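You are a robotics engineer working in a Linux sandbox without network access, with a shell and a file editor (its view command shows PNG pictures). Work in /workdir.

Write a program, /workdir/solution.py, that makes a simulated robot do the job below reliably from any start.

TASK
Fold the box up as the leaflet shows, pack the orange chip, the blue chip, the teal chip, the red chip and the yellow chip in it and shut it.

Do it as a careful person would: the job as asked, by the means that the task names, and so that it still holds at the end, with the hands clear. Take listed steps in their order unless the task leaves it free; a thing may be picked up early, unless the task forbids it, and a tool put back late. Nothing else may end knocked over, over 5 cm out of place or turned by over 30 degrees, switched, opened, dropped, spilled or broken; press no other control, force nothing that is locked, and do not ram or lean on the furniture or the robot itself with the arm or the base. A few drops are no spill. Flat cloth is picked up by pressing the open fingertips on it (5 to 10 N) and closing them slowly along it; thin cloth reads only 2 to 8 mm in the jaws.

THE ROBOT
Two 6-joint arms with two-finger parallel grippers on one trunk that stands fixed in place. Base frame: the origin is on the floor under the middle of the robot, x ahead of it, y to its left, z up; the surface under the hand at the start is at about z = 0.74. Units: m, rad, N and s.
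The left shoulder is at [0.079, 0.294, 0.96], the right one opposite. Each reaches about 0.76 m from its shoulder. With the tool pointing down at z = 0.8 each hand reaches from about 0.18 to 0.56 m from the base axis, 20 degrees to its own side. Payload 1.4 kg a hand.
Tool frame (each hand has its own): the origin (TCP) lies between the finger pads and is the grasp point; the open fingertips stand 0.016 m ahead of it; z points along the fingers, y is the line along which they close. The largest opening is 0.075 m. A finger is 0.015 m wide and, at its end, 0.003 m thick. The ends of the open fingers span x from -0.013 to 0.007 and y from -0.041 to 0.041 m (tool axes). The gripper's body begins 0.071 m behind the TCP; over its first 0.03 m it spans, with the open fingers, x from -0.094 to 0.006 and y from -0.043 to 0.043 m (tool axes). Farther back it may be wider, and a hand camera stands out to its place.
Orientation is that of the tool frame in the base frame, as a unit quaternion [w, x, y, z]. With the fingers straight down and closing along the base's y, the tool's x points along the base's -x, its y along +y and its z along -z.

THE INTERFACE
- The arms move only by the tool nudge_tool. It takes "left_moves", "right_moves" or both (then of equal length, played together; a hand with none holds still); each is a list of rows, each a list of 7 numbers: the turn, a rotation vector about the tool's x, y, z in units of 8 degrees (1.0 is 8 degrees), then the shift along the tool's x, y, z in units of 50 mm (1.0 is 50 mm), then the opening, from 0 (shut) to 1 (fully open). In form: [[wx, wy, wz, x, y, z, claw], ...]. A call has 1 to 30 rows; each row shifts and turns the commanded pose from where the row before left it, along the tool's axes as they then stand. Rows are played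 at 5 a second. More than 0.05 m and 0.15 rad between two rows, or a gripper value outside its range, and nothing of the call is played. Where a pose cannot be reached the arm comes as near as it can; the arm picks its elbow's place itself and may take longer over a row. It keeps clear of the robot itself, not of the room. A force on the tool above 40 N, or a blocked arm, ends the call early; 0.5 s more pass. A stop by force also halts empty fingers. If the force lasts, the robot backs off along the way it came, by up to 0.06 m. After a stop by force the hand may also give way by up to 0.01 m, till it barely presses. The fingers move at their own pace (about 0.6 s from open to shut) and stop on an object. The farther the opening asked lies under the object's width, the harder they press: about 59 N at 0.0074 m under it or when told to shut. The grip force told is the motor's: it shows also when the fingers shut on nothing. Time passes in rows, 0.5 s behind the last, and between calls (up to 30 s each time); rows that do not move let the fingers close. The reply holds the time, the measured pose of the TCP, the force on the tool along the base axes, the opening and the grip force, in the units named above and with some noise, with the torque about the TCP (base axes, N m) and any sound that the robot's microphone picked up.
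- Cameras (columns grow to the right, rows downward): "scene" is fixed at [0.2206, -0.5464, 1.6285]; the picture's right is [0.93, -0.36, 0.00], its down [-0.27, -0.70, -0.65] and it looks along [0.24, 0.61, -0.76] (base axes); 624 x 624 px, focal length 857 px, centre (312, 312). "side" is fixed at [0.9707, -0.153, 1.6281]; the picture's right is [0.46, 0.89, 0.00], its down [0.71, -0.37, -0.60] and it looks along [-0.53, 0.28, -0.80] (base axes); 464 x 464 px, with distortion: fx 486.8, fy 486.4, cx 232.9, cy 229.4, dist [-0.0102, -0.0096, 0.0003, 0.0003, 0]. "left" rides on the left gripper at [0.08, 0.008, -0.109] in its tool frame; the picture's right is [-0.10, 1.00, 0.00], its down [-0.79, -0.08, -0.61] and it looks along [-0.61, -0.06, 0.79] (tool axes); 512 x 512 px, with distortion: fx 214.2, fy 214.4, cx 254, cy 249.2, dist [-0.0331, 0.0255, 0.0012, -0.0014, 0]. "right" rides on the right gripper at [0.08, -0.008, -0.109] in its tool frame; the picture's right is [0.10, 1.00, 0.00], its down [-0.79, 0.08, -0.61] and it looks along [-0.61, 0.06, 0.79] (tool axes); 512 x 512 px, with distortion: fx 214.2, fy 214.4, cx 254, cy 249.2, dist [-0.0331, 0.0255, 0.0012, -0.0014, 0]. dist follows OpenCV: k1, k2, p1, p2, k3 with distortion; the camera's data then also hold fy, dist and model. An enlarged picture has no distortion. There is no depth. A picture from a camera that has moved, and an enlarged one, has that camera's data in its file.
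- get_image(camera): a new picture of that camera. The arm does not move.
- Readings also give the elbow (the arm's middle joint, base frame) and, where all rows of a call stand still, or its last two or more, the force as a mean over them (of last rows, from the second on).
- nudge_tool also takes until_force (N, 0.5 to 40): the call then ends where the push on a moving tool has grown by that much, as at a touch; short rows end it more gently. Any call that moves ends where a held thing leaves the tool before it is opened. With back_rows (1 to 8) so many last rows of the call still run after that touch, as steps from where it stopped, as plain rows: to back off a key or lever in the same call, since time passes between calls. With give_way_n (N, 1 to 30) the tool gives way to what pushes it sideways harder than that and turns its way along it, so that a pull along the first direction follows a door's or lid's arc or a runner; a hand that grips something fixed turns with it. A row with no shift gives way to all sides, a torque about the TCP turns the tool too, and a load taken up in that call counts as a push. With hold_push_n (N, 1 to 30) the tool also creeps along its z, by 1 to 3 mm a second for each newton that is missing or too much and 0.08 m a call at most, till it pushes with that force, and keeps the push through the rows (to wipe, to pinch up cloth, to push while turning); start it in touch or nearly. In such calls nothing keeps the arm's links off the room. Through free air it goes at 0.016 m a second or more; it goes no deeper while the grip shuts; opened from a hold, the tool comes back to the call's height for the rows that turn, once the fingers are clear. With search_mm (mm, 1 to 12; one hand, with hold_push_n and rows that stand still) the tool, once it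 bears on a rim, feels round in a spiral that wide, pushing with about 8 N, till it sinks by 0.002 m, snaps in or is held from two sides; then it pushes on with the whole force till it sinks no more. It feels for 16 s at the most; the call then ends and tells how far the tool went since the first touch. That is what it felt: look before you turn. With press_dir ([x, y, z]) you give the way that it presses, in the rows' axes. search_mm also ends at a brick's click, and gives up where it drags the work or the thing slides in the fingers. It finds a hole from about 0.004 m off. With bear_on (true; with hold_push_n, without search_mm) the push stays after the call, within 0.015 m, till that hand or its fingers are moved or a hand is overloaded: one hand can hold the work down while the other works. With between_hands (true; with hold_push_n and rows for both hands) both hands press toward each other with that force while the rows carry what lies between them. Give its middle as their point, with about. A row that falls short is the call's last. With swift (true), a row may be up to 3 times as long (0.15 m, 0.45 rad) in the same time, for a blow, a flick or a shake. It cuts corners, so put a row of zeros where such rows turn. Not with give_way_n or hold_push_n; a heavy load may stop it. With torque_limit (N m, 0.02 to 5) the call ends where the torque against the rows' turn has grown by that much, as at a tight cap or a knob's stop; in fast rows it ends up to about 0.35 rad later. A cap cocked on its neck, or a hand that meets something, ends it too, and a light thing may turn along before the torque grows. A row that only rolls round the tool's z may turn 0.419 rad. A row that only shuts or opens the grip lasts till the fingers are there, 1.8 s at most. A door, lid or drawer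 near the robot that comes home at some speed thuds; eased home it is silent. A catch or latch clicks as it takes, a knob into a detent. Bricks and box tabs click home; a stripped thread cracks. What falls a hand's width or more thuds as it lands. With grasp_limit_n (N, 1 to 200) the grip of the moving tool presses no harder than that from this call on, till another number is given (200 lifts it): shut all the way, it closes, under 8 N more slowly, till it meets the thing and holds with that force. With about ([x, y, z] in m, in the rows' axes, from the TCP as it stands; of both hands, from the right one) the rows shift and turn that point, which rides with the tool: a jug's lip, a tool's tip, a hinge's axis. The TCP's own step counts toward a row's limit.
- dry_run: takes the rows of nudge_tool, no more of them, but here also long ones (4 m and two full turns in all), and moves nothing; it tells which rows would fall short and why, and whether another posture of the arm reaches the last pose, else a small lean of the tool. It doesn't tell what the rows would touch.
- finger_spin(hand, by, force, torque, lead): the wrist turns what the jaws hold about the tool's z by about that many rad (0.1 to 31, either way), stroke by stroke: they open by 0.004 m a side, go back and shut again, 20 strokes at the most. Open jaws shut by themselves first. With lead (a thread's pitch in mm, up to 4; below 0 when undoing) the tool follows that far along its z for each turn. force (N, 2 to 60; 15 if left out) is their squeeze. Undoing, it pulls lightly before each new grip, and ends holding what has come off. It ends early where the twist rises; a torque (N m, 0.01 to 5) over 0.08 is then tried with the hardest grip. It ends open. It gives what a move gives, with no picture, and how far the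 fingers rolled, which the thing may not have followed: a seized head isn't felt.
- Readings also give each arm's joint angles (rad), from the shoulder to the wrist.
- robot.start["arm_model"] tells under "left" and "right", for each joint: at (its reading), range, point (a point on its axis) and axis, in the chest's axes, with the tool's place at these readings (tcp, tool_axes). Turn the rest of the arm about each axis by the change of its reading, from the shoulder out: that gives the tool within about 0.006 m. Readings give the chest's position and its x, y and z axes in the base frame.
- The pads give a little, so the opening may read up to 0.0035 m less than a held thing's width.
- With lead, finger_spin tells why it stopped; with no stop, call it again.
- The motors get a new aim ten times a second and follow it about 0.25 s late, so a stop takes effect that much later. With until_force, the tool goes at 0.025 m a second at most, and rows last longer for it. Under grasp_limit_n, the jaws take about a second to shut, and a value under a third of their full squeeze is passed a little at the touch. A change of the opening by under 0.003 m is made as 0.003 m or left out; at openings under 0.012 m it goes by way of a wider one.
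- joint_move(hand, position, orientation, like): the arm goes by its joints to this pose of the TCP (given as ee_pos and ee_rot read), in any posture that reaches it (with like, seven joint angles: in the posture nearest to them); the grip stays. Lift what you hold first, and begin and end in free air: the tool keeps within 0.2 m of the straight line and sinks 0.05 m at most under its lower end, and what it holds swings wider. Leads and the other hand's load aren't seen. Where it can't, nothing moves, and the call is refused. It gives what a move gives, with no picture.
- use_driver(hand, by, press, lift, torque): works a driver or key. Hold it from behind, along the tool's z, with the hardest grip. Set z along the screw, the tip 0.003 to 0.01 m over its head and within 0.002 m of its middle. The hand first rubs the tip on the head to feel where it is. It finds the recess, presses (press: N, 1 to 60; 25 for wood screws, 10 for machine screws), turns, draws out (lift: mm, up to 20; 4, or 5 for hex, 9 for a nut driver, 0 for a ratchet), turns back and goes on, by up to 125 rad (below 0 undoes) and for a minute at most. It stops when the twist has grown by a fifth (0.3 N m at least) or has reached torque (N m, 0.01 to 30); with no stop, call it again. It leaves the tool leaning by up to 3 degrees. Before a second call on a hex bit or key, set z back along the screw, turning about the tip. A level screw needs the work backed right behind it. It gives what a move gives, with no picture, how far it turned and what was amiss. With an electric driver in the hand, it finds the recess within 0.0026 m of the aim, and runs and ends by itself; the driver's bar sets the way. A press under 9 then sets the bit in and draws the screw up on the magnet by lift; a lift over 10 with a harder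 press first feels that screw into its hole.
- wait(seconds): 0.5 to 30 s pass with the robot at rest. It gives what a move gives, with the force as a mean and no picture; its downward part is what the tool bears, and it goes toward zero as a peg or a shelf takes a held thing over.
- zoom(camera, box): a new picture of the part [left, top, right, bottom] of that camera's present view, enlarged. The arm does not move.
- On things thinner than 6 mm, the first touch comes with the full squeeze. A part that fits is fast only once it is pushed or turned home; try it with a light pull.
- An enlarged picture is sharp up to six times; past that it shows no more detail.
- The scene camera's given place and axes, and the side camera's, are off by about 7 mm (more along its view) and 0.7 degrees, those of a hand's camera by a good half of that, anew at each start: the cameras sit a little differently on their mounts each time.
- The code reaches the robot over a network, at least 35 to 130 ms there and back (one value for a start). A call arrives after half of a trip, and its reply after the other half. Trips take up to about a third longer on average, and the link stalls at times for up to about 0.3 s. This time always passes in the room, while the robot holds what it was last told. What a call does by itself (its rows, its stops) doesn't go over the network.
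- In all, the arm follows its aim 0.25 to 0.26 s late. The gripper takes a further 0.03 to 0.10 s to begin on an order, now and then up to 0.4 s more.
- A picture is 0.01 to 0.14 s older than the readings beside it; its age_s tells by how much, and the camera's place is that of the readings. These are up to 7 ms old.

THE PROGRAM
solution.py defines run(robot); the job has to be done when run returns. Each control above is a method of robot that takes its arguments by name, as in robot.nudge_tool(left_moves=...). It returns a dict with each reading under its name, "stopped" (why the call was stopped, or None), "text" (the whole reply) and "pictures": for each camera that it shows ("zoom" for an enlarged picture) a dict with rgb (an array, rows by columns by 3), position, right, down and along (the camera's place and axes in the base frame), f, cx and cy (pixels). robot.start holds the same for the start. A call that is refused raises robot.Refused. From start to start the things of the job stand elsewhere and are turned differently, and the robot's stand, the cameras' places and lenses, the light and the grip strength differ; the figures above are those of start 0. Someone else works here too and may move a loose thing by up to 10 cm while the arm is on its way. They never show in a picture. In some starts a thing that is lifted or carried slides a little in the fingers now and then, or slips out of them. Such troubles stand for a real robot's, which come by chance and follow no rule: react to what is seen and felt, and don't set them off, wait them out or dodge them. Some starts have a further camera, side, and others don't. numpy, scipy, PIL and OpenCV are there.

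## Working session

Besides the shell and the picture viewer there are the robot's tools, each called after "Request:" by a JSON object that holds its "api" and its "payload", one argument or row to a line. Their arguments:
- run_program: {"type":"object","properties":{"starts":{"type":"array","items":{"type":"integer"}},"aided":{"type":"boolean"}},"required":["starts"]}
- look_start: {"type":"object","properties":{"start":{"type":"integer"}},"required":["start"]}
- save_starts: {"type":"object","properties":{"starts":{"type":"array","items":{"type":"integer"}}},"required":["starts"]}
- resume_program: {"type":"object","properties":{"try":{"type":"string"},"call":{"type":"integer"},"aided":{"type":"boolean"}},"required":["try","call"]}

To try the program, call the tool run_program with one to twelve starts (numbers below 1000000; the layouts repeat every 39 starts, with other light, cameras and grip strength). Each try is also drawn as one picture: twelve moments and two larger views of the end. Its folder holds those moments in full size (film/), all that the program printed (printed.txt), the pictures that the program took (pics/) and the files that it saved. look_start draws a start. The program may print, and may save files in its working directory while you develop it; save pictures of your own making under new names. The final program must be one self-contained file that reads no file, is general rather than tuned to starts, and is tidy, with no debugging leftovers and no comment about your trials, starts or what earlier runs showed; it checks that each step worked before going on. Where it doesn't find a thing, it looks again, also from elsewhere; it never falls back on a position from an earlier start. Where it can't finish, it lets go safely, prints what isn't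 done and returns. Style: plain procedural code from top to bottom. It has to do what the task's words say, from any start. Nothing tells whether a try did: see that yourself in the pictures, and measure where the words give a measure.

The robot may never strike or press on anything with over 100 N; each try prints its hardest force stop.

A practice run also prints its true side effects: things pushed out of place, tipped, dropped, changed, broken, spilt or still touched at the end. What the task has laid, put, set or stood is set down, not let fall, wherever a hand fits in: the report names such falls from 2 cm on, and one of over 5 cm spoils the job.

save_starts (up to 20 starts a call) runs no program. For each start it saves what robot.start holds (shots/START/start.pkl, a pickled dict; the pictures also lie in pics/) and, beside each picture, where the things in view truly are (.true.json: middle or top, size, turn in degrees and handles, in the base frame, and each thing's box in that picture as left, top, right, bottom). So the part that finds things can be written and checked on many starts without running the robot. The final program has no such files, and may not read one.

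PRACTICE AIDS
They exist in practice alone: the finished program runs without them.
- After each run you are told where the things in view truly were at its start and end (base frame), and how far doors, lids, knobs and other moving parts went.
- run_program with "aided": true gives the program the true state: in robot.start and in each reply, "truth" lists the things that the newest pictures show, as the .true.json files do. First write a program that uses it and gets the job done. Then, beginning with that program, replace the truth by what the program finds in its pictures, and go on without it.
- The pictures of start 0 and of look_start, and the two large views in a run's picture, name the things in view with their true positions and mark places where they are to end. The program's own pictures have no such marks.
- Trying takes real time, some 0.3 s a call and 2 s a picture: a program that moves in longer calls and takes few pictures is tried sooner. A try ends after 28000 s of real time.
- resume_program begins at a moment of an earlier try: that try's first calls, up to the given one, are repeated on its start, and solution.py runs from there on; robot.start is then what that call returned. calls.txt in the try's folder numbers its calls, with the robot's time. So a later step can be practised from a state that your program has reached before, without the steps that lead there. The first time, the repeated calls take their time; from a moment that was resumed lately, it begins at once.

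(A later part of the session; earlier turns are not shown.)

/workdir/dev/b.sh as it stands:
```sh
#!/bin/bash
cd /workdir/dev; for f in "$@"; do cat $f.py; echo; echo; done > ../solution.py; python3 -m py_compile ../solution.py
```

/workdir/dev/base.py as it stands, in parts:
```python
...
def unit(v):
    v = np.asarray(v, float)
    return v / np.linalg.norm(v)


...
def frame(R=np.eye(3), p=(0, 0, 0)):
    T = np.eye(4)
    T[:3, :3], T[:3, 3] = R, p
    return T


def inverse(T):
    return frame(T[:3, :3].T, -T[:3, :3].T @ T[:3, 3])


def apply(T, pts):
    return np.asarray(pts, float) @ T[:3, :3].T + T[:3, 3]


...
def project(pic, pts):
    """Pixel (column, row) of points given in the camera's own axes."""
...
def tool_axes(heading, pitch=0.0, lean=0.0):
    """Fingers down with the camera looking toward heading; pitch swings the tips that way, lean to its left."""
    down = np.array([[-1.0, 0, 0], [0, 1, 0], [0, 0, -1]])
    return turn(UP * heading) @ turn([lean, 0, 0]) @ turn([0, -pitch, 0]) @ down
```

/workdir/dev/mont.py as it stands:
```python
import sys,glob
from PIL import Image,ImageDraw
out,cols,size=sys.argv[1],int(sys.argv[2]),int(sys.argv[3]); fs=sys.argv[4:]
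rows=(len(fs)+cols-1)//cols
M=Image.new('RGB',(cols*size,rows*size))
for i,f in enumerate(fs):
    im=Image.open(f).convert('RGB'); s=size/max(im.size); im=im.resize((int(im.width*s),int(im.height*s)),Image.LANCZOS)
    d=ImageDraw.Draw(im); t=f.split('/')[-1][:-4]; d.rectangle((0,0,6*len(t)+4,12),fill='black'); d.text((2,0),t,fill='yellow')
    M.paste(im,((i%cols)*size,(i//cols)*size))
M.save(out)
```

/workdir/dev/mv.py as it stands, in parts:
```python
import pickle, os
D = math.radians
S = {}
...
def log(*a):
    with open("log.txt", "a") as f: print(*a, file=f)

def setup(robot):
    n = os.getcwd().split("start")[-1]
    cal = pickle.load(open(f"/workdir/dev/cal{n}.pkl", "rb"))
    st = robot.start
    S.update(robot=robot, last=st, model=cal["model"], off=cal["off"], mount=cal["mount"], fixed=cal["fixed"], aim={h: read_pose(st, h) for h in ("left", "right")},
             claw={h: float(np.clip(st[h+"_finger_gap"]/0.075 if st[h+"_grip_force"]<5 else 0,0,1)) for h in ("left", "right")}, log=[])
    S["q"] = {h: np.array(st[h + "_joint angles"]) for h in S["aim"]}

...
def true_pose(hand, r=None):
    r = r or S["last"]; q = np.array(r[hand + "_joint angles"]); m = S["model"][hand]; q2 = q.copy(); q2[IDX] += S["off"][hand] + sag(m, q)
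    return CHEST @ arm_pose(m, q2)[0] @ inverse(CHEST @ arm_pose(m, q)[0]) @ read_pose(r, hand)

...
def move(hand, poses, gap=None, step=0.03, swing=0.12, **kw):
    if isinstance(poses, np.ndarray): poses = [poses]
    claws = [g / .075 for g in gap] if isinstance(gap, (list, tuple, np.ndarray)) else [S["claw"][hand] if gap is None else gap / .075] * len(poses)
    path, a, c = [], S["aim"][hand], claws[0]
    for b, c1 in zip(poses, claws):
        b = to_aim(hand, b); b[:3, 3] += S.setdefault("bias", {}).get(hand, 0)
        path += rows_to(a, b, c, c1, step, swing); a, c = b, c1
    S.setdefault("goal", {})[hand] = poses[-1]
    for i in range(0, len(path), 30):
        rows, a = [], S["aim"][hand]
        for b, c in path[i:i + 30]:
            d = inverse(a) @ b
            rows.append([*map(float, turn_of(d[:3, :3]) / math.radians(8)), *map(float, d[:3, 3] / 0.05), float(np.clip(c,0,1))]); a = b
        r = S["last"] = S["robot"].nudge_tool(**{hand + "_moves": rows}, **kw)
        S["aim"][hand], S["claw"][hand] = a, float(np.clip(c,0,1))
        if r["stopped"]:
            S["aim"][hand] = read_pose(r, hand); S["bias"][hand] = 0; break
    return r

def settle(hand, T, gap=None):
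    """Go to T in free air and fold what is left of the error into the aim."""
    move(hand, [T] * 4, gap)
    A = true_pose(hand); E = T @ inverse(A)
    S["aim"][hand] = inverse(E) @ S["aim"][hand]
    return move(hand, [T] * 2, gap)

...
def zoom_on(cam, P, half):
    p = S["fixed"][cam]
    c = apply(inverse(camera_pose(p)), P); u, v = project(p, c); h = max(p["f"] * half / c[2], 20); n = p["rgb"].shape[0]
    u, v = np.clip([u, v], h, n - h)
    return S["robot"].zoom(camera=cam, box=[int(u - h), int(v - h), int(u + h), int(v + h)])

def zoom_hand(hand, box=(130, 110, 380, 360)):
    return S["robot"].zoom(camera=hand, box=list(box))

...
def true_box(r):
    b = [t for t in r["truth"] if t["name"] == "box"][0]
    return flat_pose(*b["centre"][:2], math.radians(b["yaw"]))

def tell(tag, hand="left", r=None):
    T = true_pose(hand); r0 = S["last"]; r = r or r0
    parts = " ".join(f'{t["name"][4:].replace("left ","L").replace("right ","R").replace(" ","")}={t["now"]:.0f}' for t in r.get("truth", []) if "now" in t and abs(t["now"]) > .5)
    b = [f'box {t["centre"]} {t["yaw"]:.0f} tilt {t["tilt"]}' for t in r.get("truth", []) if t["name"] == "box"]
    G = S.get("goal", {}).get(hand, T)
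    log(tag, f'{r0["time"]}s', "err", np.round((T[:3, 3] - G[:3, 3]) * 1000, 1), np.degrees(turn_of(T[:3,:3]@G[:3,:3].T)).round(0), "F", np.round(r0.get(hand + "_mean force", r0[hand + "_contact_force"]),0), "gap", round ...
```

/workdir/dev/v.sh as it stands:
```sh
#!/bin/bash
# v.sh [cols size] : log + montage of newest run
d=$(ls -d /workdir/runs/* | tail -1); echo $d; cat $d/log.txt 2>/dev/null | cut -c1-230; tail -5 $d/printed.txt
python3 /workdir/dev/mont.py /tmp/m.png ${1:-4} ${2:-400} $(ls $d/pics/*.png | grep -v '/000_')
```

View /tmp/m.png

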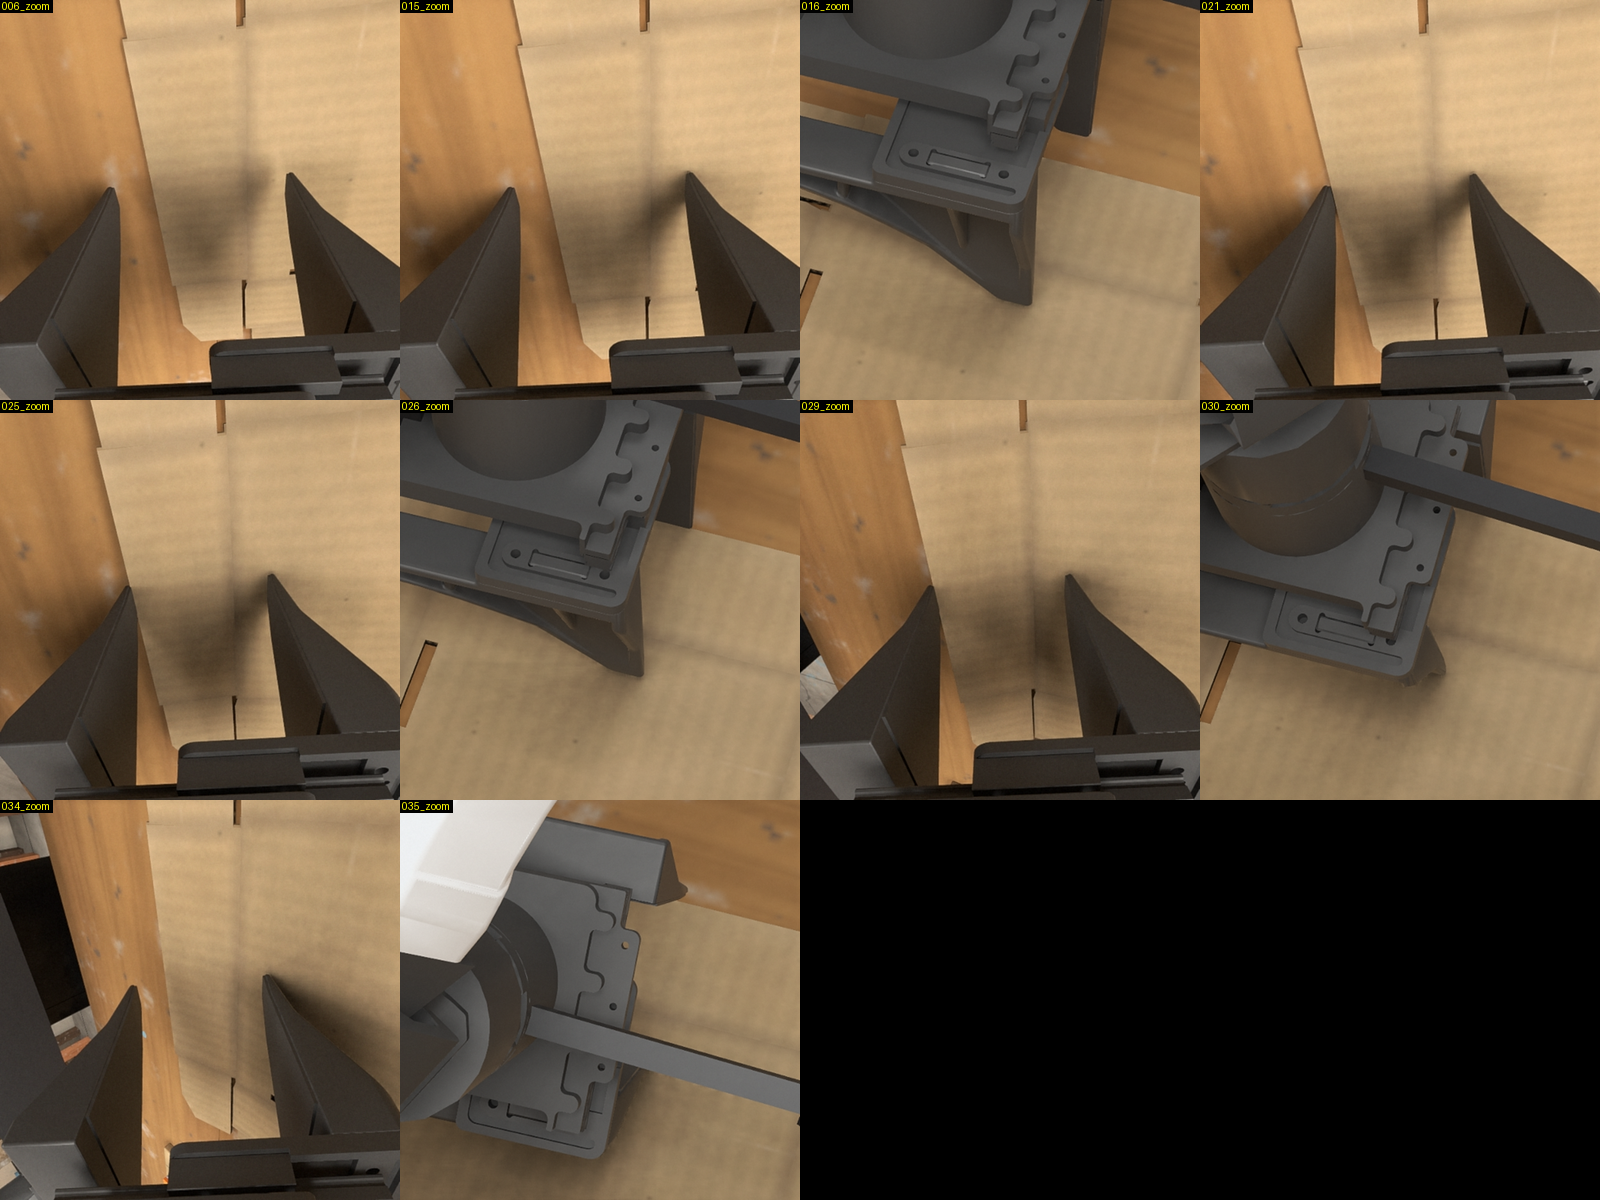

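```bash
cd /workdir; cat > dev/h.py <<'EOF'
TIP = 0.016
def jaws(B, heading, a, b):
    a, b = apply(B, a), apply(B, b); y = unit(b - a); R0 = B[:3, :3] @ tool_axes(heading)
    y = y * np.sign(y @ R0[:, 1]); x = unit(R0[:, 0] - y * (y @ R0[:, 0])); R = np.c_[x, y, np.cross(x, y)]
    return frame(R, (a + b) / 2 - R[:, 2] * TIP), np.linalg.norm(b - a)
def lifted(T, dz): return frame(T[:3, :3], T[:3, 3] + [0, 0, dz])
def back(T, d): return T @ frame(p=(0, 0, -d))
def angle(name):
    for t in S["last"]["truth"]:
        if t["name"] == "box " + name: return t["now"]
EOF
cat > dev/e3.py <<'EOF'
def side(robot, s, h="left"):
    hd = D(-90); name = "left side" if s < 0 else "right side"
    def at(ri, zi, ro, zo): return jaws(B, hd, (s * (.0965 + ri), 0, zi), (s * (.0965 + ro), 0, zo))
    for k in range(3):
        B = true_box(S["last"])
        T, g = at(-.024, .0015 + .012, .050, -.0015 + .012)
        move(h, lifted(T, .03), g); settle(h, T, g)
        dz = -.009
        T, g = at(-.024, .0015 + dz, .050, -.0015 + dz); move(h, [T] * 3, g); tell(f"down")
        for ri, ro, th in ((-.024, .047, 0), (-.024, .044, 0), (-.021, .044, 1), (-.018, .044, 3), (-.015, .044, 7), (-.012, .044, 13), (-.009, .044, 20), (-.006, .044, 28), (-.003, .044, 36)):
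            T, g = at(ri, .0015 + dz, ro * math.cos(D(th)), -.0015 + dz + ro * math.sin(D(th)))
            move(h, [T], g); tell(f"th {th}")
        move(h, [lifted(T, .010)], g + .01); move(h, lifted(T, .04), .07); tell("up")
        if angle(name) > 8: break
    else: return
    B = true_box(S["last"])
    T, g = at(-.012, .0015 + .012, .058, -.0015 + .012)
    move(h, lifted(T, .03), g); settle(h, T, g); dz = -.003
    for ri, ro, zo in ((-.012, .058, 0), (-.009, .048, 0), (-.006, .042, .003), (-.005, .036, .008), (-.005, .028, .012), (-.005, .020, .010), (-.005, .012, .006), (-.005, .006, .003), (-.002, .002, 0.003)):
        T, g = at(ri, .0015 + dz, ro, -.0015 + dz + zo)
        move(h, [T], g); tell(f"ro {ro}")
    zoom_hand(h)
    def fork(th, r=.008):
        return jaws(B, hd, *[(s * (.0965 + r * math.cos(D(th)) - e * math.sin(D(th))), 0, r * math.sin(D(th)) + e * math.cos(D(th))) for e in (.001, -.001)])[0]
    a0 = 90
    for th in ((90, 110, 125) if s < 0 else (115,)):
        B = true_box(S["last"])
        move(h, [fork(a, .01) for a in np.linspace(a0, th, 7)] + [fork(th, .01)] * 2, .002); tell(f"fork {th}"); zoom_hand(h)
        move(h, [fork(th - 25, .015)] * 3, .05); tell("released"); a0 = th - 25
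        S["last"] = robot.wait(seconds=10); tell("10 s")
    move(h, back(fork(th - 25), .07)); tell("out")

def run(robot):
    setup(robot)
    move("right", frame(tool_axes(0), (0.3, -0.3, 0.95)))
    side(robot, -1)
    side(robot, 1)
    S["last"] = robot.wait(seconds=30); tell("30 s"); zoom_on("scene", true_box(S["last"])[:3, 3], .2)
EOF
dev/b.sh base mv h e3
```

```text
(no output)
```

Request:
{"api": "run_program", "payload": {
  "starts": [12],
  "aided": true
}}

```text
start 12: the program ran to its end; ended at 143 s after 93 calls; force stops 0; side effects: none; picture: runs/012_start12/film.png
truly, at the start (base frame, m): box middle [0.392, 0.09, 0.741], turned 3.0 degrees; orange chip middle [0.257, -0.189, 0.757], turned -89.0 degrees; box inside top [0.392, 0.092, 0.743], turned 3.0 degrees; blue chip middle [0.297, -0.281, 0.757], turned -94.0 degrees; teal chip middle [0.345, -0.193, 0.757], turned -92.0 degrees; red chip middle [0.385, -0.284, 0.757], turned -88.0 degrees; yellow chip middle [0.433, -0.196, 0.757], turned -95.0 degrees; chip board middle [0.343, -0.238, 0.744], turned -92.0 degrees; box left front ear middle [0.278, -0.011, 0.741], turned to -0.0 degrees (shut 90.0, open 0.0); box left side middle [0.273, 0.083, 0.741], turned to 0.0 degrees (shut 90.0, open 0.0); box front wall middle [0.397, -0.002, 0.741], turned to -0.0 degrees (shut 90.0, open 0.0); box wall top middle [0.398, -0.028, 0.741], turned to -0.0 degrees (shut 90.0, open 0.0); box inner wall middle [0.4, -0.053, 0.741], turned to 0.0 degrees (shut 90.0, open 0.0); box left back ear middle [0.268, 0.174, 0.741], turned to 0.0 degrees (shut 90.0, open 0.0); yellow cloth middle [0.461, -0.409, 0.757], its own corners [[0.449, -0.427, 0.754], [0.337, -0.405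, 0.749], [0.501, -0.349, 0.741], [0.576, -0.455, 0.741]], 28% lying open; box back wall middle [0.386, 0.182, 0.741], turned to -0.0 degrees (shut 90.0, open 0.0)
truly, at the end (base frame, m): box middle [0.411, 0.09, 0.742], turned 4.0 degrees; orange chip middle [0.257, -0.189, 0.757], turned -89.0 degrees; box inside top [0.411, 0.092, 0.743], turned 4.0 degrees; blue chip middle [0.297, -0.281, 0.757], turned -94.0 degrees; teal chip middle [0.345, -0.193, 0.757], turned -92.0 degrees; red chip middle [0.385, -0.284, 0.757], turned -88.0 degrees; yellow chip middle [0.433, -0.196, 0.757], turned -95.0 degrees; box right side middle [0.53, 0.099, 0.742], turned to 0.2 degrees (shut 90.0, open 0.0); box right back ear middle [0.523, 0.19, 0.742], turned to 0.9 degrees (shut 90.0, open 0.0); box right front ear middle [0.537, 0.005, 0.742], turned to 1.2 degrees (shut 90.0, open 0.0); box back wall middle [0.404, 0.181, 0.742], turned to -0.0 degrees (shut 90.0, open 0.0); box front wall middle [0.418, -0.002, 0.742], turned to 0.1 degrees (shut 90.0, open 0.0); box wall top middle [0.42, -0.027, 0.742], turned to -0.1 degrees (shut 90.0, open 0.0); box inner wall middle [0.422, -0.053, 0.742], turned to -0.1 degrees (shut 90.0, open 0.0); box right lid wing middle [0.505, 0.279, 0.742], turned to 0.1 degrees (shut 90.0, open 0.0); box lid middle [0.397, 0.268, 0.741], turned to 0.0 degrees (shut 90.0, open 0.0)
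truly, parts that move: box left front ear turns from 90 (shut) to 0 (open) degrees: -0 at the start, -0 to -0 on the way, -0 at the end; box left side turns from 90 (shut) to 0 (open) degrees: 0 at the start, 0 to 18.5 on the way, 4.2 at the end; box front wall turns from 90 (shut) to 0 (open) degrees: -0 at the start, -0 to 0.8 on the way, 0.1 at the end; box wall top turns from 90 (shut) to 0 (open) degrees: -0 at the start, -0.1 to -0 on the way, -0.1 at the end; box inner wall turns from 90 (shut) to 0 (open) degrees: 0 at the start, -0.1 to 0 on the way, -0.1 at the end; box left back ear turns from 90 (shut) to 0 (open) degrees: 0 at the start, 0 to 0.3 on the way, 0.2 at the end; box back wall turns from 90 (shut) to 0 (open) degrees: -0 at the start, -0 to 0.1 on the way, -0 at the end; box left lid wing turns from 90 (shut) to 0 (open) degrees: 0 at the start, 0 to 0.3 on the way, 0.3 at the end
```

```bash
cd /workdir; dev/v.sh 4 400
```

```text
/workdir/runs/012_start12
down 8.2s err [-2.1  3.3  7.2] [ 1.  0. -0.] F [-1. -1. 22.] gap 74.8 0.0   box [0.392, 0.09, 0.741] 3 tilt 0
th 0 9.1s err [-3.9  4.   7.4] [1. 0. 0.] F [-3. -3. 25.] gap 71.6 5.3   box [0.39, 0.09, 0.741] 3 tilt 0
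th 0 9.9s err [-4.4  3.5  7.6] [1. 0. 0.] F [-6. -2. 27.] gap 68.9 7.2   box [0.388, 0.09, 0.741] 3 tilt 0
th 1 10.8s err [-2.7  3.7  7.3] [ 1. -0. -0.] F [-4. -4. 24.] gap 65.9 4.9   box [0.388, 0.09, 0.741] 3 tilt 0
th 3 12.2s err [-0.7  3.3  6.7] [ 2. -1. -0.] F [-6. -4. 21.] gap 62.2 1.1   box [0.387, 0.09, 0.741] 3 tilt 0
th 7 13.1s err [0.9 3.3 6.9] [ 1. -1. -0.] F [-6. -1. 20.] gap 61.7 13.5  Lside=5 box [0.387, 0.09, 0.741] 3 tilt 0
th 13 14.5s err [1.4 3.5 7. ] [ 2. -1. -0.] F [-3. -1. 20.] gap 57.8 10.9  Lside=11 box [0.388, 0.09, 0.741] 3 tilt 0
th 20 15.3s err [2.  3.  7.2] [ 2. -2. -0.] F [-3. -2. 17.] gap 52.9 5.6  Lside=17 box [0.389, 0.09, 0.741] 3 tilt 0
th 28 16.4s err [1.9 2.6 7.7] [ 2. -1.  0.] F [ 0. -2. 16.] gap 47.7 0.0  Lside=2 box [0.391, 0.09, 0.741] 3 tilt 0
th 36 17.4s err [2.4 2.  8.3] [ 2. -1.  0.] F [ 3. -1. 15.] gap 44.3 0.2  Lside=2 box [0.39, 0.09, 0.741] 3 tilt 0
up 19.8s err [ 1.1 -2.1 -4.2] [-0. -0.  0.] F [ 1.  0. -1.] gap 70.1 0.0  Lside=2 box [0.39, 0.09, 0.741] 3 tilt 0
down 25.4s err [-2.2  3.   7.5] [ 1.  0. -0.] F [-3. -2. 23.] gap 73.7 0.2  Lside=2 box [0.39, 0.09, 0.741] 3 tilt 0
th 0 26.8s err [-3.9  4.2  7.3] [1. 1. 0.] F [-5. -4. 26.] gap 71.8 6.3  Lside=2 box [0.389, 0.09, 0.741] 3 tilt 0
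th 0 27.6s err [-4.2  3.2  7.7] [1. 1. 0.] F [-6. -3. 26.] gap 68.7 4.7  Lside=2 box [0.388, 0.09, 0.741] 3 tilt 0
th 1 29.0s err [-2.9  3.8  7.1] [2. 0. 0.] F [-4. -5. 26.] gap 65.5 4.7  Lside=2 box [0.387, 0.09, 0.741] 3 tilt 0
th 3 29.8s err [0.1 3.2 6.8] [ 2. -1.  0.] F [-6. -3. 22.] gap 61.1 0.0  Lside=2 box [0.387, 0.09, 0.741] 3 tilt 0
th 7 30.7s err [2.1 3.2 6.6] [ 2. -1.  0.] F [-6. -2. 21.] gap 60.1 10.2  Lside=6 box [0.387, 0.09, 0.741] 3 tilt 0
th 13 32.0s err [2.5 3.  6.9] [ 2. -1.  0.] F [-4. -3. 20.] gap 57.1 10.9  Lside=12 box [0.387, 0.09, 0.741] 3 tilt 0
th 20 32.9s err [3.  3.1 7. ] [ 1. -2.  0.] F [-2. -2. 19.] gap 52.9 3.9  Lside=18 box [0.388, 0.091, 0.741] 3 tilt 0
th 28 34.1s err [3.2 2.9 7.4] [ 2. -2.  1.] F [ 2. -1. 18.] gap 47.7 0.0  Lside=4 frontwall=1 box [0.39, 0.091, 0.741] 3 tilt 0
th 36 35.1s err [3.7 2.1 8.1] [ 2. -1.  1.] F [ 5. -1. 18.] gap 44.3 0.1  Lside=4 box [0.389, 0.09, 0.741] 3 tilt 0
up 37.5s err [ 0.9 -1.5 -4.8] [-0. -1.  1.] F [ 1.  0. -2.] gap 70.1 0.1  Lside=4 box [0.389, 0.09, 0.741] 3 tilt 0
down 43.2s err [-1.7  3.9  7.5] [1. 0. 0.] F [-1. -1. 23.] gap 73.7 0.1  Lside=4 box [0.389, 0.09, 0.741] 3 tilt 0
th 0 44.5s err [-3.5  4.3  7.5] [2. 0. 0.] F [-3. -2. 27.] gap 72.0 5.5  Lside=4 box [0.387, 0.091, 0.741] 3 tilt 0
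th 0 45.9s err [-4.5  4.1  7.4] [2. 1. 0.] F [-4. -2. 27.] gap 69.3 6.1  Lside=4 box [0.386, 0.091, 0.741] 3 tilt 0
th 1 47.3s err [-2.8  4.3  7.1] [2. 0. 0.] F [-4. -3. 25.] gap 66.1 5.2  Lside=4 box [0.385, 0.091, 0.741] 3 tilt 0
th 3 48.1s err [-0.2  4.1  6.8] [ 2. -1.  1.] F [-6. -2. 22.] gap 61.7 0.0  Lside=4 box [0.384, 0.091, 0.741] 3 tilt 0
th 7 49.5s err [1.1 4.2 6.9] [ 2. -1.  1.] F [-3. -5. 20.] gap 61.1 12.1  Lside=8 box [0.384, 0.091, 0.741] 3 tilt 0
th 13 50.8s err [1.8 3.9 7.1] [ 2. -1.  1.] F [-3. -2. 20.] gap 57.5 12.2  Lside=13 box [0.385, 0.091, 0.741] 3 tilt 0
th 20 52.1s err [1.7 3.6 7.3] [ 2. -1.  1.] F [ 0. -3. 20.] gap 51.9 2.3  Lside=18 frontwall=1 box [0.387, 0.091, 0.741] 3 tilt 0
th 28 53.2s err [2.5 3.3 7.3] [ 2. -1.  1.] F [ 2. -2. 17.] gap 47.7 0.0  Lside=4 frontwall=1 box [0.388, 0.091, 0.741] 3 tilt 0
th 36 54.2s err [3.1 2.6 8.3] [ 2. -1.  1.] F [ 3. -1. 15.] gap 44.3 0.1  Lside=4 frontwall=1 box [0.387, 0.091, 0.741] 3 tilt 0
up 56.1s err [ 1.  -1.4 -4.3] [-0. -0.  1.] F [-0. -1. -2.] gap 70.1 0.2  Lside=4 frontwall=1 box [0.387, 0.091, 0.741] 3 tilt 0
down 62.3s err [0.5 2.  6.2] [ 1. -0. -0.] F [-1. -1. 11.] gap 74.1 0.2  Rside=1 Rbackear=1 Rfrontear=1 frontwall=1 box [0.387, 0.091, 0.741] 3 tilt 0
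th 0 63.7s err [2.4 1.9 6. ] [ 1. -0. -0.] F [-3.  0. 13.] gap 71.8 4.0  Rbackear=1 Rfrontear=1 frontwall=1 box [0.387, 0.091, 0.741] 3 tilt 0
th 0 65.0s err [4.1 1.8 6.5] [ 1. -0. -0.] F [-1.  0. 12.] gap 69.5 7.8  Rside=1 Rbackear=1 Rfrontear=1 frontwall=1 box [0.386, 0.091, 0.741] 3 tilt 0
th 1 65.9s err [2.9 1.2 6.5] [ 1. -0. -0.] F [ 2. -0. 13.] gap 67.2 9.0  Rside=2 Rbackear=1 Rfrontear=1 frontwall=1 box [0.386, 0.091, 0.741] 3 tilt 0
th 3 67.2s err [2.1 1.2 6.4] [ 1. -0. -1.] F [ 4. -4. 15.] gap 63.2 5.7  Rside=3 Rbackear=1 Rfrontear=1 frontwall=1 box [0.384, 0.091, 0.741] 3 tilt 0
th 7 68.6s err [1.4 1.7 6.3] [ 1.  0. -1.] F [ 4. -3. 14.] gap 59.2 4.7  Rside=7 Rbackear=1 Rfrontear=1 frontwall=1 box [0.383, 0.091, 0.741] 3 tilt 0
th 13 70.0s err [0.6 1.8 6.9] [ 1.  0. -1.] F [ 3. -4. 16.] gap 56.1 5.2  Rside=13 Rbackear=1 Rfrontear=1 frontwall=1 box [0.382, 0.091, 0.741] 3 tilt 0
th 20 71.3s err [0.1 1.9 6.4] [ 1.  0. -1.] F [-0. -2. 16.] gap 52.1 0.0  Rbackear=1 Rfrontear=1 frontwall=1 box [0.381, 0.091, 0.741] 3 tilt 0
th 28 72.4s err [-2.2  1.9  6.2] [ 2.  1. -1.] F [-4. -4. 18.] gap 47.9 0.1  Rbackear=1 Rfrontear=1 frontwall=1 box [0.382, 0.091, 0.741] 3 tilt 0
th 36 73.4s err [-0.7  2.7  6.8] [ 2.  0. -1.] F [-7. -1. 17.] gap 44.7 0.1  Rbackear=1 Rfrontear=1 box [0.388, 0.092, 0.742] 3 tilt 0
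up 75.9s err [ 3.6  1.8 -4.4] [ 1. -1. -1.] F [-0.  0. -2.] gap 69.5 0.0  Rbackear=1 Rfrontear=1 box [0.39, 0.091, 0.742] 4 tilt 0
down 81.5s err [-2.4  2.7  8.4] [ 1.  0. -0.] F [-3.  0. 13.] gap 74.1 0.0  Rbackear=1 Rfrontear=1 box [0.39, 0.091, 0.742] 4 tilt 0
th 0 82.3s err [0.3 3.4 8.2] [ 1. -1. -0.] F [ 0. -3. 15.] gap 71.0 0.0  Rbackear=1 Rfrontear=1 box [0.39, 0.091, 0.742] 4 tilt 0
th 0 83.7s err [2.6 3.3 7.7] [ 1. -1. -0.] F [ 2. -2. 16.] gap 67.8 0.1  Rbackear=1 Rfrontear=1 box [0.39, 0.091, 0.742] 4 tilt 0
th 1 85.1s err [2.7 3.2 7.3] [ 1. -1. -0.] F [-5.  2. 13.] gap 64.7 0.1  Rbackear=1 Rfrontear=1 box [0.39, 0.091, 0.742] 4 tilt 0
th 3 86.4s err [1.9 2.2 6.5] [ 1. -1. -1.] F [ 5. -2. 15.] gap 61.3 0.1  Rbackear=1 Rfrontear=1 box [0.389, 0.091, 0.741] 3 tilt 0
th 7 87.8s err [-0.7  1.7  5.9] [ 1.  0. -1.] F [ 3. -2. 14.] gap 58.4 0.1  Rbackear=1 Rfrontear=1 box [0.389, 0.092, 0.741] 3 tilt 0
th 13 89.2s err [-2.3  3.1  5.8] [ 1.  1. -1.] F [ 2. -3. 15.] gap 55.2 0.1  Rbackear=1 Rfrontear=1 box [0.39, 0.092, 0.741] 4 tilt 0
th 20 90.0s err [-4.6  3.1  5.7] [ 1.  1. -1.] F [-2. -3. 19.] gap 52.1 0.1  Rbackear=1 Rfrontear=1 box [0.39, 0.091, 0.741] 4 tilt 0
th 28 91.2s err [-6.6  3.9  5.9] [ 2.  2. -1.] F [-7. -2. 22.] gap 48.1 0.1  Rbackear=1 Rfrontear=1 box [0.391, 0.092, 0.741] 4 tilt 0
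th 36 92.3s err [-4.3  4.   6.4] [ 2.  1. -0.] F [-9. -2. 21.] gap 44.7 0.1  Rbackear=1 Rfrontear=1 box [0.398, 0.092, 0.742] 4 tilt 0
up 94.7s err [ 2.6  0.2 -6. ] [ 0. -1. -1.] F [-0.  0. -2.] gap 69.5 0.0  Rbackear=1 Rfrontear=1 box [0.402, 0.091, 0.741] 4 tilt 0
down 100.4s err [0.1 1.  8.6] [ 1.  0. -0.] F [-4.  1. 10.] gap 73.5 0.1  Rbackear=1 Rfrontear=2 box [0.402, 0.091, 0.742] 4 tilt 0
th 0 101.2s err [1.3 1.3 8.3] [ 1. -0. -0.] F [ 2. -3. 13.] gap 73.5 0.2  Rbackear=1 Rfrontear=2 box [0.402, 0.091, 0.742] 4 tilt 0
th 0 102.6s err [4.6 1.5 7.7] [ 1. -1. -0.] F [ 2. -2. 13.] gap 68.3 0.0  Rbackear=1 Rfrontear=1 box [0.402, 0.091, 0.742] 4 tilt 0
th 1 103.4s err [4.4 1.4 7.4] [ 1. -1. -1.] F [-2.  1. 11.] gap 65.1 0.1  Rbackear=1 Rfrontear=1 box [0.401, 0.091, 0.742] 4 tilt 0
th 3 104.8s err [3.3 0.2 7. ] [ 1. -1. -1.] F [ 5. -3. 12.] gap 61.9 0.0  Rbackear=1 Rfrontear=1 box [0.401, 0.091, 0.741] 4 tilt 0
th 7 106.1s err [1.  0.  6.7] [ 1.  0. -1.] F [ 4. -3. 13.] gap 58.8 0.1  Rbackear=1 Rfrontear=1 box [0.401, 0.091, 0.741] 4 tilt 0
th 13 107.0s err [-1.3  0.7  6.4] [ 1.  1. -1.] F [ 2. -2. 13.] gap 55.6 0.1  Rbackear=1 Rfrontear=1 box [0.402, 0.091, 0.741] 4 tilt 0
th 20 108.3s err [-3.7  1.3  6.6] [ 1.  1. -1.] F [ 0. -2. 14.] gap 51.4 0.1  Rbackear=1 Rfrontear=1 box [0.402, 0.091, 0.741] 4 tilt 0
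th 28 109.4s err [-5.5  1.7  6.4] [ 1.  2. -1.] F [-4. -2. 18.] gap 48.3 0.0  Rbackear=1 Rfrontear=1 box [0.403, 0.091, 0.741] 4 tilt 0
th 36 110.4s err [-4.6  2.   6.8] [ 2.  1. -0.] F [-6. -1. 16.] gap 44.3 0.0  Rbackear=1 Rfrontear=1 box [0.408, 0.091, 0.742] 4 tilt 0
up 112.3s err [ 2.8 -2.  -2.5] [ 0. -1. -1.] F [ 0. -0. -2.] gap 70.1 0.1  Rbackear=1 Rfrontear=1 box [0.411, 0.09, 0.742] 4 tilt 0
30 s 143.0s err [ 1.8 -0.6 -1.4] [ 0. -0. -0.] F [ 1. -1. -1.] gap 70.1 0.2  Rbackear=1 Rfrontear=1 box [0.411, 0.09, 0.742] 4 tilt 0
```

```bash
cd /workdir; cat >> dev/h.py <<'EOF'
def watch(hand, P, half):
    """Zoom of a hand camera on a true point."""
    p = S["robot"].start["pictures"].get(hand) if hand not in S["fixed"] else S["fixed"][hand]
    if p is None: p = S["fixed"][hand] = S["robot"].get_image(camera=hand)["pictures"][hand]
    c = apply(inverse(true_pose(hand) @ S["mount"][hand]), P); u, v = project(p, c); h = max(p["f"] * half / c[2], 16)
    u, v = np.clip([u, v], h, 512 - h)
    return S["robot"].zoom(camera=hand, box=[int(u - h), int(v - h), int(u + h), int(v + h)])
EOF
cat > dev/e3.py <<'EOF'
def side(robot, s, h="left"):
    hd = D(-90); name = "left side" if s < 0 else "right side"
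    def at(ri, zi, ro, zo): return jaws(B, hd, (s * (.0965 + ri), -.04, zi), (s * (.0965 + ro), -.04, zo))
    B = true_box(S["last"])
    T, g = at(-.024, .0015 + .012, .050, -.0015 + .012)
    move(h, lifted(T, .03), g); settle(h, T, g)
    dz = -.007
    P = apply(B, (s * .111, -.04, .01))
    T, g = at(-.024, .0015 + dz, .050, -.0015 + dz); move(h, [T] * 3, g); tell(f"down"); watch("right", P, .045)
    for ri, ro, th in ((-.021, .047, 0), (-.018, .044, 0), (-.016, .043, 2), (-.015, .042, 5), (-.014, .041, 9), (-.012, .041, 14), (-.011, .040, 20), (-.009, .040, 26), (-.007, .040, 32), (-.005, .040, 38), (-.003, .040, 44)):
        T, g = at(ri, .0015 + dz, ro * math.cos(D(th)), -.0015 + dz + ro * math.sin(D(th)))
        move(h, [T], g); tell(f"th {th} g {g*1000:.1f}"); watch("right", P, .045)
    move(h, [lifted(T, .010)], g + .01); move(h, lifted(T, .04), .07); tell("up")

def run(robot):
    setup(robot); B = true_box(robot.start)
    T = B @ frame(tool_axes(D(90), D(40)), (-.111, -.135, .03))
    move("right", [lifted(T, .1), T], .075)
    side(robot, -1)
EOF
dev/b.sh base mv h e3
```

```text
(no output)
```

Request:
{"api": "run_program", "payload": {
  "starts": [12],
  "aided": true
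}}

```text
start 12: the program ran to its end; ended at 24 s after 30 calls; force stops 0; side effects: none; picture: runs/013_start12/film.png
truly, at the start (base frame, m): box middle [0.392, 0.09, 0.741], turned 3.0 degrees; orange chip middle [0.257, -0.189, 0.757], turned -89.0 degrees; box inside top [0.392, 0.092, 0.743], turned 3.0 degrees; blue chip middle [0.297, -0.281, 0.757], turned -94.0 degrees; teal chip middle [0.345, -0.193, 0.757], turned -92.0 degrees; red chip middle [0.385, -0.284, 0.757], turned -88.0 degrees; yellow chip middle [0.433, -0.196, 0.757], turned -95.0 degrees; chip board middle [0.343, -0.238, 0.744], turned -92.0 degrees; box left front ear middle [0.278, -0.011, 0.741], turned to -0.0 degrees (shut 90.0, open 0.0); box left side middle [0.273, 0.083, 0.741], turned to 0.0 degrees (shut 90.0, open 0.0); box front wall middle [0.397, -0.002, 0.741], turned to -0.0 degrees (shut 90.0, open 0.0); box wall top middle [0.398, -0.028, 0.741], turned to -0.0 degrees (shut 90.0, open 0.0); box inner wall middle [0.4, -0.053, 0.741], turned to 0.0 degrees (shut 90.0, open 0.0); box left back ear middle [0.268, 0.174, 0.741], turned to 0.0 degrees (shut 90.0, open 0.0); yellow cloth middle [0.461, -0.409, 0.757], its own corners [[0.449, -0.427, 0.754], [0.337, -0.405, 0.749], [0.501, -0.349, 0.741], [0.576, -0.455, 0.741]], 28% lying open; box back wall middle [0.386, 0.182, 0.741], turned to -0.0 degrees (shut 90.0, open 0.0)
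truly, at the end (base frame, m): box middle [0.392, 0.09, 0.741], turned 3.0 degrees; orange chip middle [0.257, -0.189, 0.757], turned -89.0 degrees; box inside top [0.392, 0.092, 0.743], turned 3.0 degrees; blue chip middle [0.297, -0.281, 0.757], turned -94.0 degrees; teal chip middle [0.345, -0.193, 0.757], turned -92.0 degrees; red chip middle [0.385, -0.284, 0.757], turned -88.0 degrees; yellow chip middle [0.433, -0.196, 0.757], turned -95.0 degrees; box left front ear middle [0.278, -0.011, 0.741], turned to -0.0 degrees (shut 90.0, open 0.0); box inner wall middle [0.4, -0.053, 0.741], turned to 0.0 degrees (shut 90.0, open 0.0); box wall top middle [0.398, -0.028, 0.741], turned to -0.0 degrees (shut 90.0, open 0.0); box front wall middle [0.397, -0.002, 0.741], turned to -0.0 degrees (shut 90.0, open 0.0); box left side middle [0.273, 0.083, 0.741], turned to 0.0 degrees (shut 90.0, open 0.0); chip board middle [0.343, -0.238, 0.744], turned -92.0 degrees; box left back ear middle [0.268, 0.174, 0.741], turned to 0.0 degrees (shut 90.0, open 0.0); box right front ear middle [0.516, 0.003, 0.741], turned to -0.0 degrees (shut 90.0, open 0.0); box back wall middle [0.386, 0.182, 0.741], turned to -0.0 degrees (shut 90.0, open 0.0)
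truly, parts that move: box left front ear turns from 90 (shut) to 0 (open) degrees: -0 at the start, -0 to -0 on the way, -0 at the end; box left side turns from 90 (shut) to 0 (open) degrees: 0 at the start, 0 to 0 on the way, 0 at the end; box front wall turns from 90 (shut) to 0 (open) degrees: -0 at the start, -0 to -0 on the way, -0 at the end; box wall top turns from 90 (shut) to 0 (open) degrees: -0 at the start, -0 to -0 on the way, -0 at the end; box inner wall turns from 90 (shut) to 0 (open) degrees: 0 at the start, 0 to 0 on the way, 0 at the end; box left back ear turns from 90 (shut) to 0 (open) degrees: 0 at the start, 0 to 0 on the way, 0 at the end; box back wall turns from 90 (shut) to 0 (open) degrees: -0 at the start, -0 to -0 on the way, -0 at the end; box right front ear turns from 90 (shut) to 0 (open) degrees: -0 at the start, -0 to -0 on the way, -0 at the end
```

```bash
cd /workdir; dev/v.sh 4 480
```

```text
/workdir/runs/013_start12
down 7.7s err [ -9.8 -23.  178.6] [-1.  3. 69.] F [1. 4. 9.] gap 74.5 0.1   box [0.392, 0.09, 0.741] 3 tilt 0
th 0 g 68.1 8.7s err [ -9.2 -24.1 178. ] [-2.  3. 68.] F [-3.  7.  8.] gap 67.8 0.0   box [0.392, 0.09, 0.741] 3 tilt 0
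th 0 g 62.1 10.2s err [ -8.4 -25.1 177.4] [-2.  3. 68.] F [3. 3. 8.] gap 61.5 0.0   box [0.392, 0.09, 0.741] 3 tilt 0
th 2 g 59.0 11.6s err [ -8.2 -25.5 176.1] [-2.  3. 68.] F [2. 1. 8.] gap 58.2 0.0   box [0.392, 0.09, 0.741] 3 tilt 0
th 5 g 56.8 12.6s err [ -8.1 -25.3 174.2] [-1.  3. 68.] F [ 2. -0.  5.] gap 58.2 0.2   box [0.392, 0.09, 0.741] 3 tilt 0
th 9 g 54.6 13.6s err [ -7.3 -25.  173.3] [-2.  2. 68.] F [ 3. -1.  3.] gap 54.0 0.1   box [0.392, 0.09, 0.741] 3 tilt 0
th 14 g 52.2 15.1s err [ -7.7 -26.2 172.3] [-2.  3. 68.] F [ 4. -2.  0.] gap 51.0 0.1   box [0.392, 0.09, 0.741] 3 tilt 0
th 20 g 49.7 16.2s err [ -9.3 -25.3 172.9] [-2.  3. 68.] F [ 2. -2.  0.] gap 51.0 0.1   box [0.392, 0.09, 0.741] 3 tilt 0
th 26 g 47.2 17.7s err [-10.2 -25.8 174.3] [-3.  3. 67.] F [ 3. -3.  1.] gap 47.0 0.1   box [0.392, 0.09, 0.741] 3 tilt 0
th 32 g 44.8 19.2s err [-10.9 -24.5 175.9] [-3.  3. 67.] F [-2.  2. -2.] gap 44.1 0.0   box [0.392, 0.09, 0.741] 3 tilt 0
th 38 g 42.4 20.4s err [-11.8 -21.3 175.5] [-3.  3. 67.] F [ 3. -3. -0.] gap 44.1 0.1   box [0.392, 0.09, 0.741] 3 tilt 0
th 44 g 40.3 21.6s err [-12.9 -18.7 177. ] [-3.  3. 67.] F [ 2. -2.  0.] gap 40.1 0.1   box [0.392, 0.09, 0.741] 3 tilt 0
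up 24.1s err [-12.2 -20.  175.4] [-4.  3. 66.] F [-1. -0. -2.] gap 70.1 0.0   box [0.392, 0.09, 0.741] 3 tilt 0
```

View /tmp/m.png

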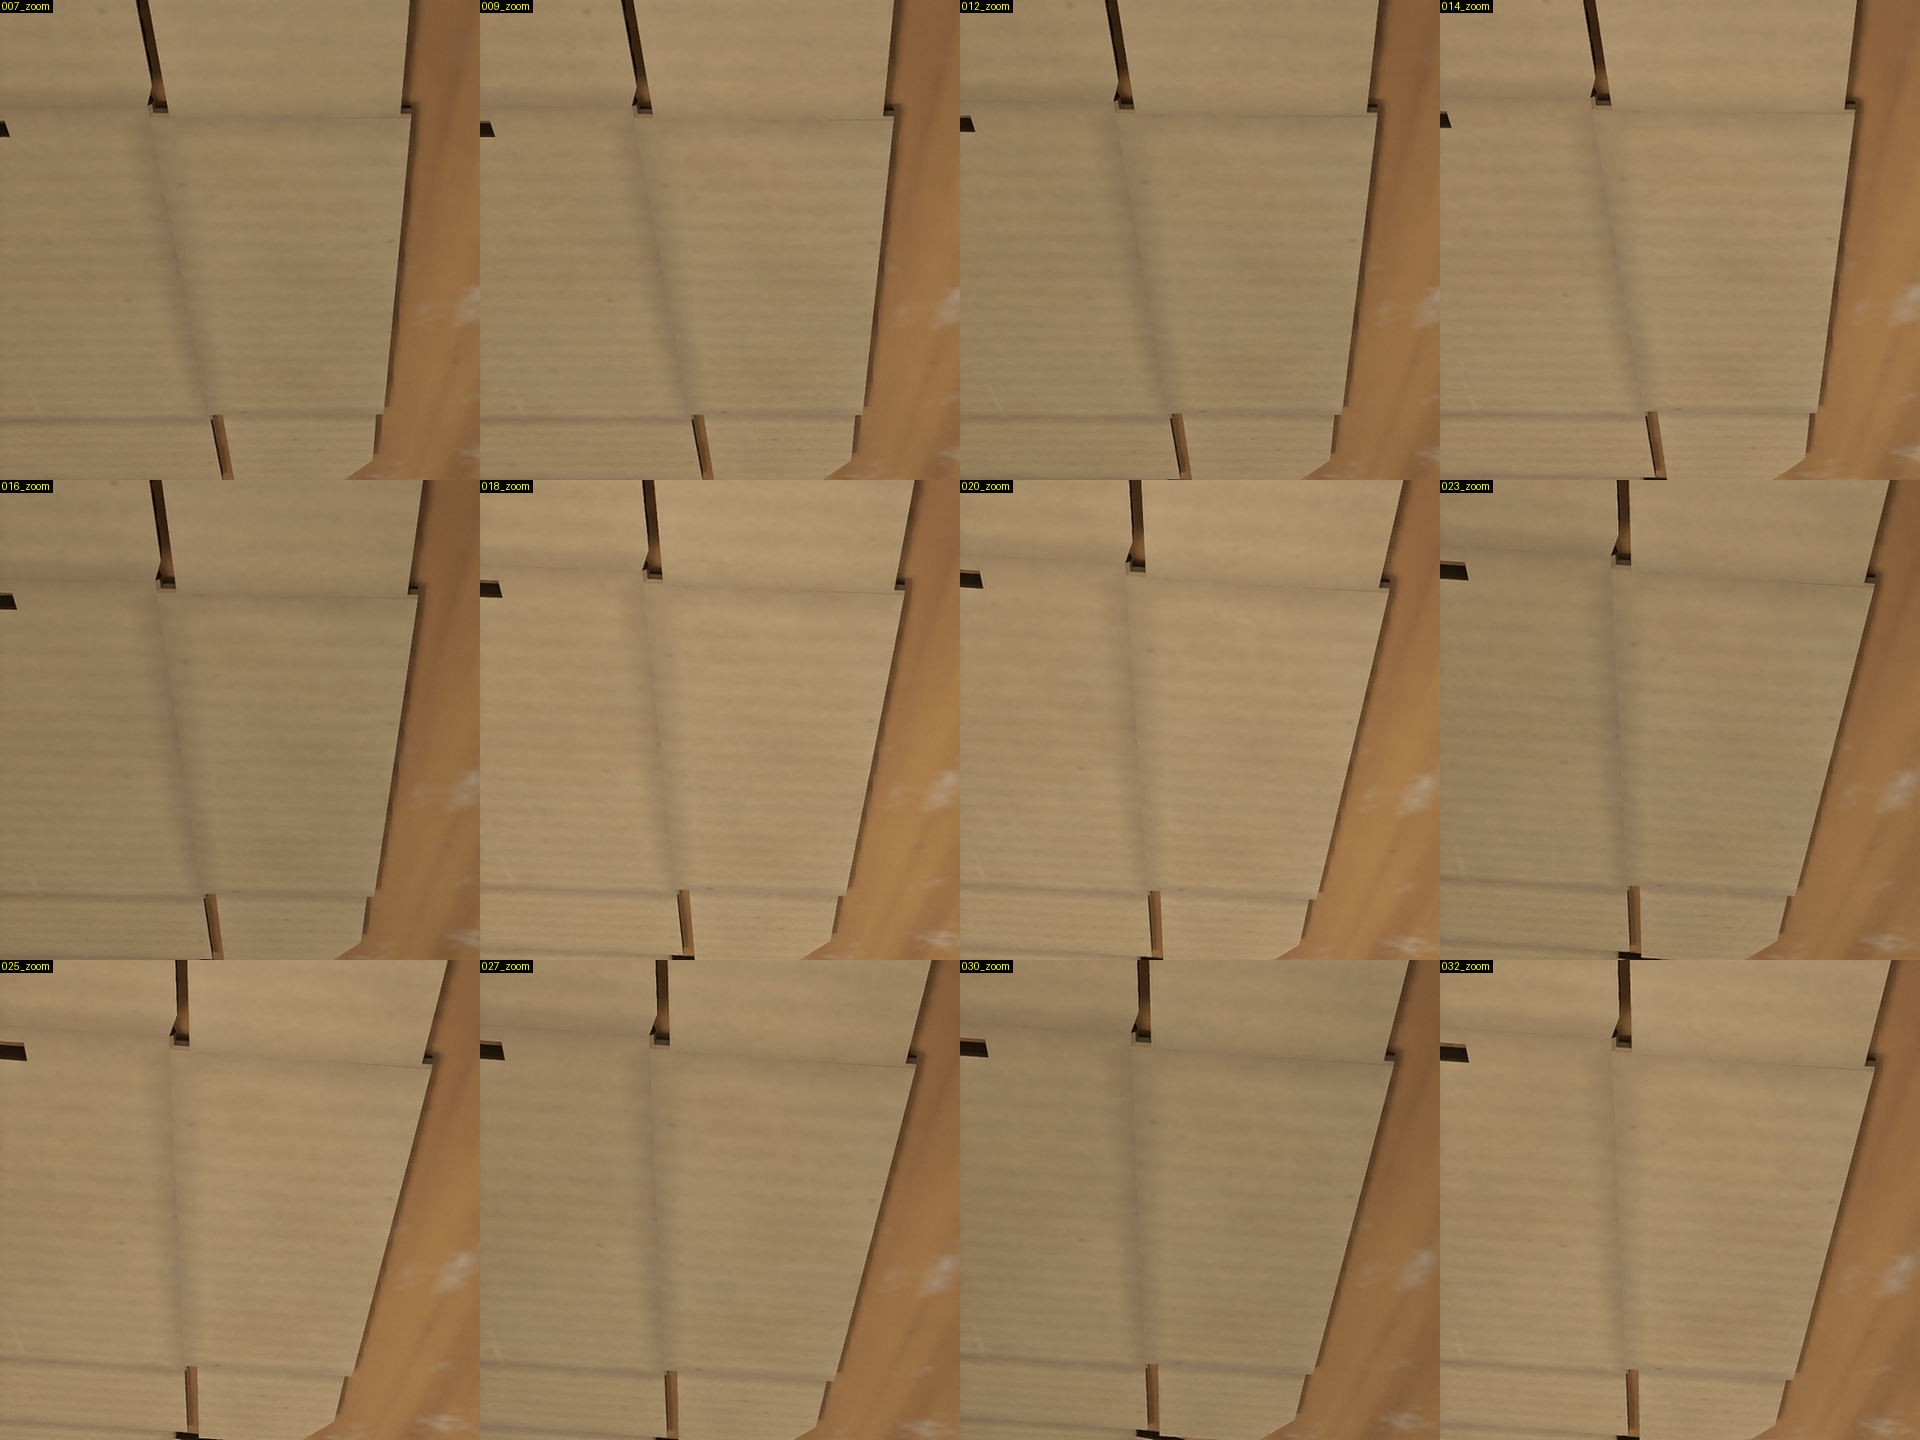

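```bash
cd /workdir; python3 - <<'EOF'
import re
s=open('dev/mv.py').read()
s=s.replace('''        S["aim"][hand], S["claw"][hand] = a, float(np.clip(c,0,1))
''','''        S["aim"][hand], S["claw"][hand] = a, float(np.clip(c,0,1))
        note = " ".join(l for l in r["text"].split("\\n") if l and not re.match(r"(time|left_|right_|chest|truth|Played|The commanded)", l))
        if note: log("   >", note[:400])
''').replace("import pickle, os","import pickle, os, re")
open('dev/mv.py','w').write(s)
s=open('dev/e3.py').read()
s=s.replace('''    move("right", [lifted''','''    move("left", frame(tool_axes(D(-60)), (.33, .2, .9))); log(S["last"]["text"])
    move("right", [lifted''')
open('dev/e3.py','w').write(s)
EOF
dev/b.sh base mv h e3; python3 dev/mont.py /tmp/m.png 3 400 $(ls runs/013_start12/film/*.png | sed -n '2p;3p;5p')
```

```text
(no output)
```

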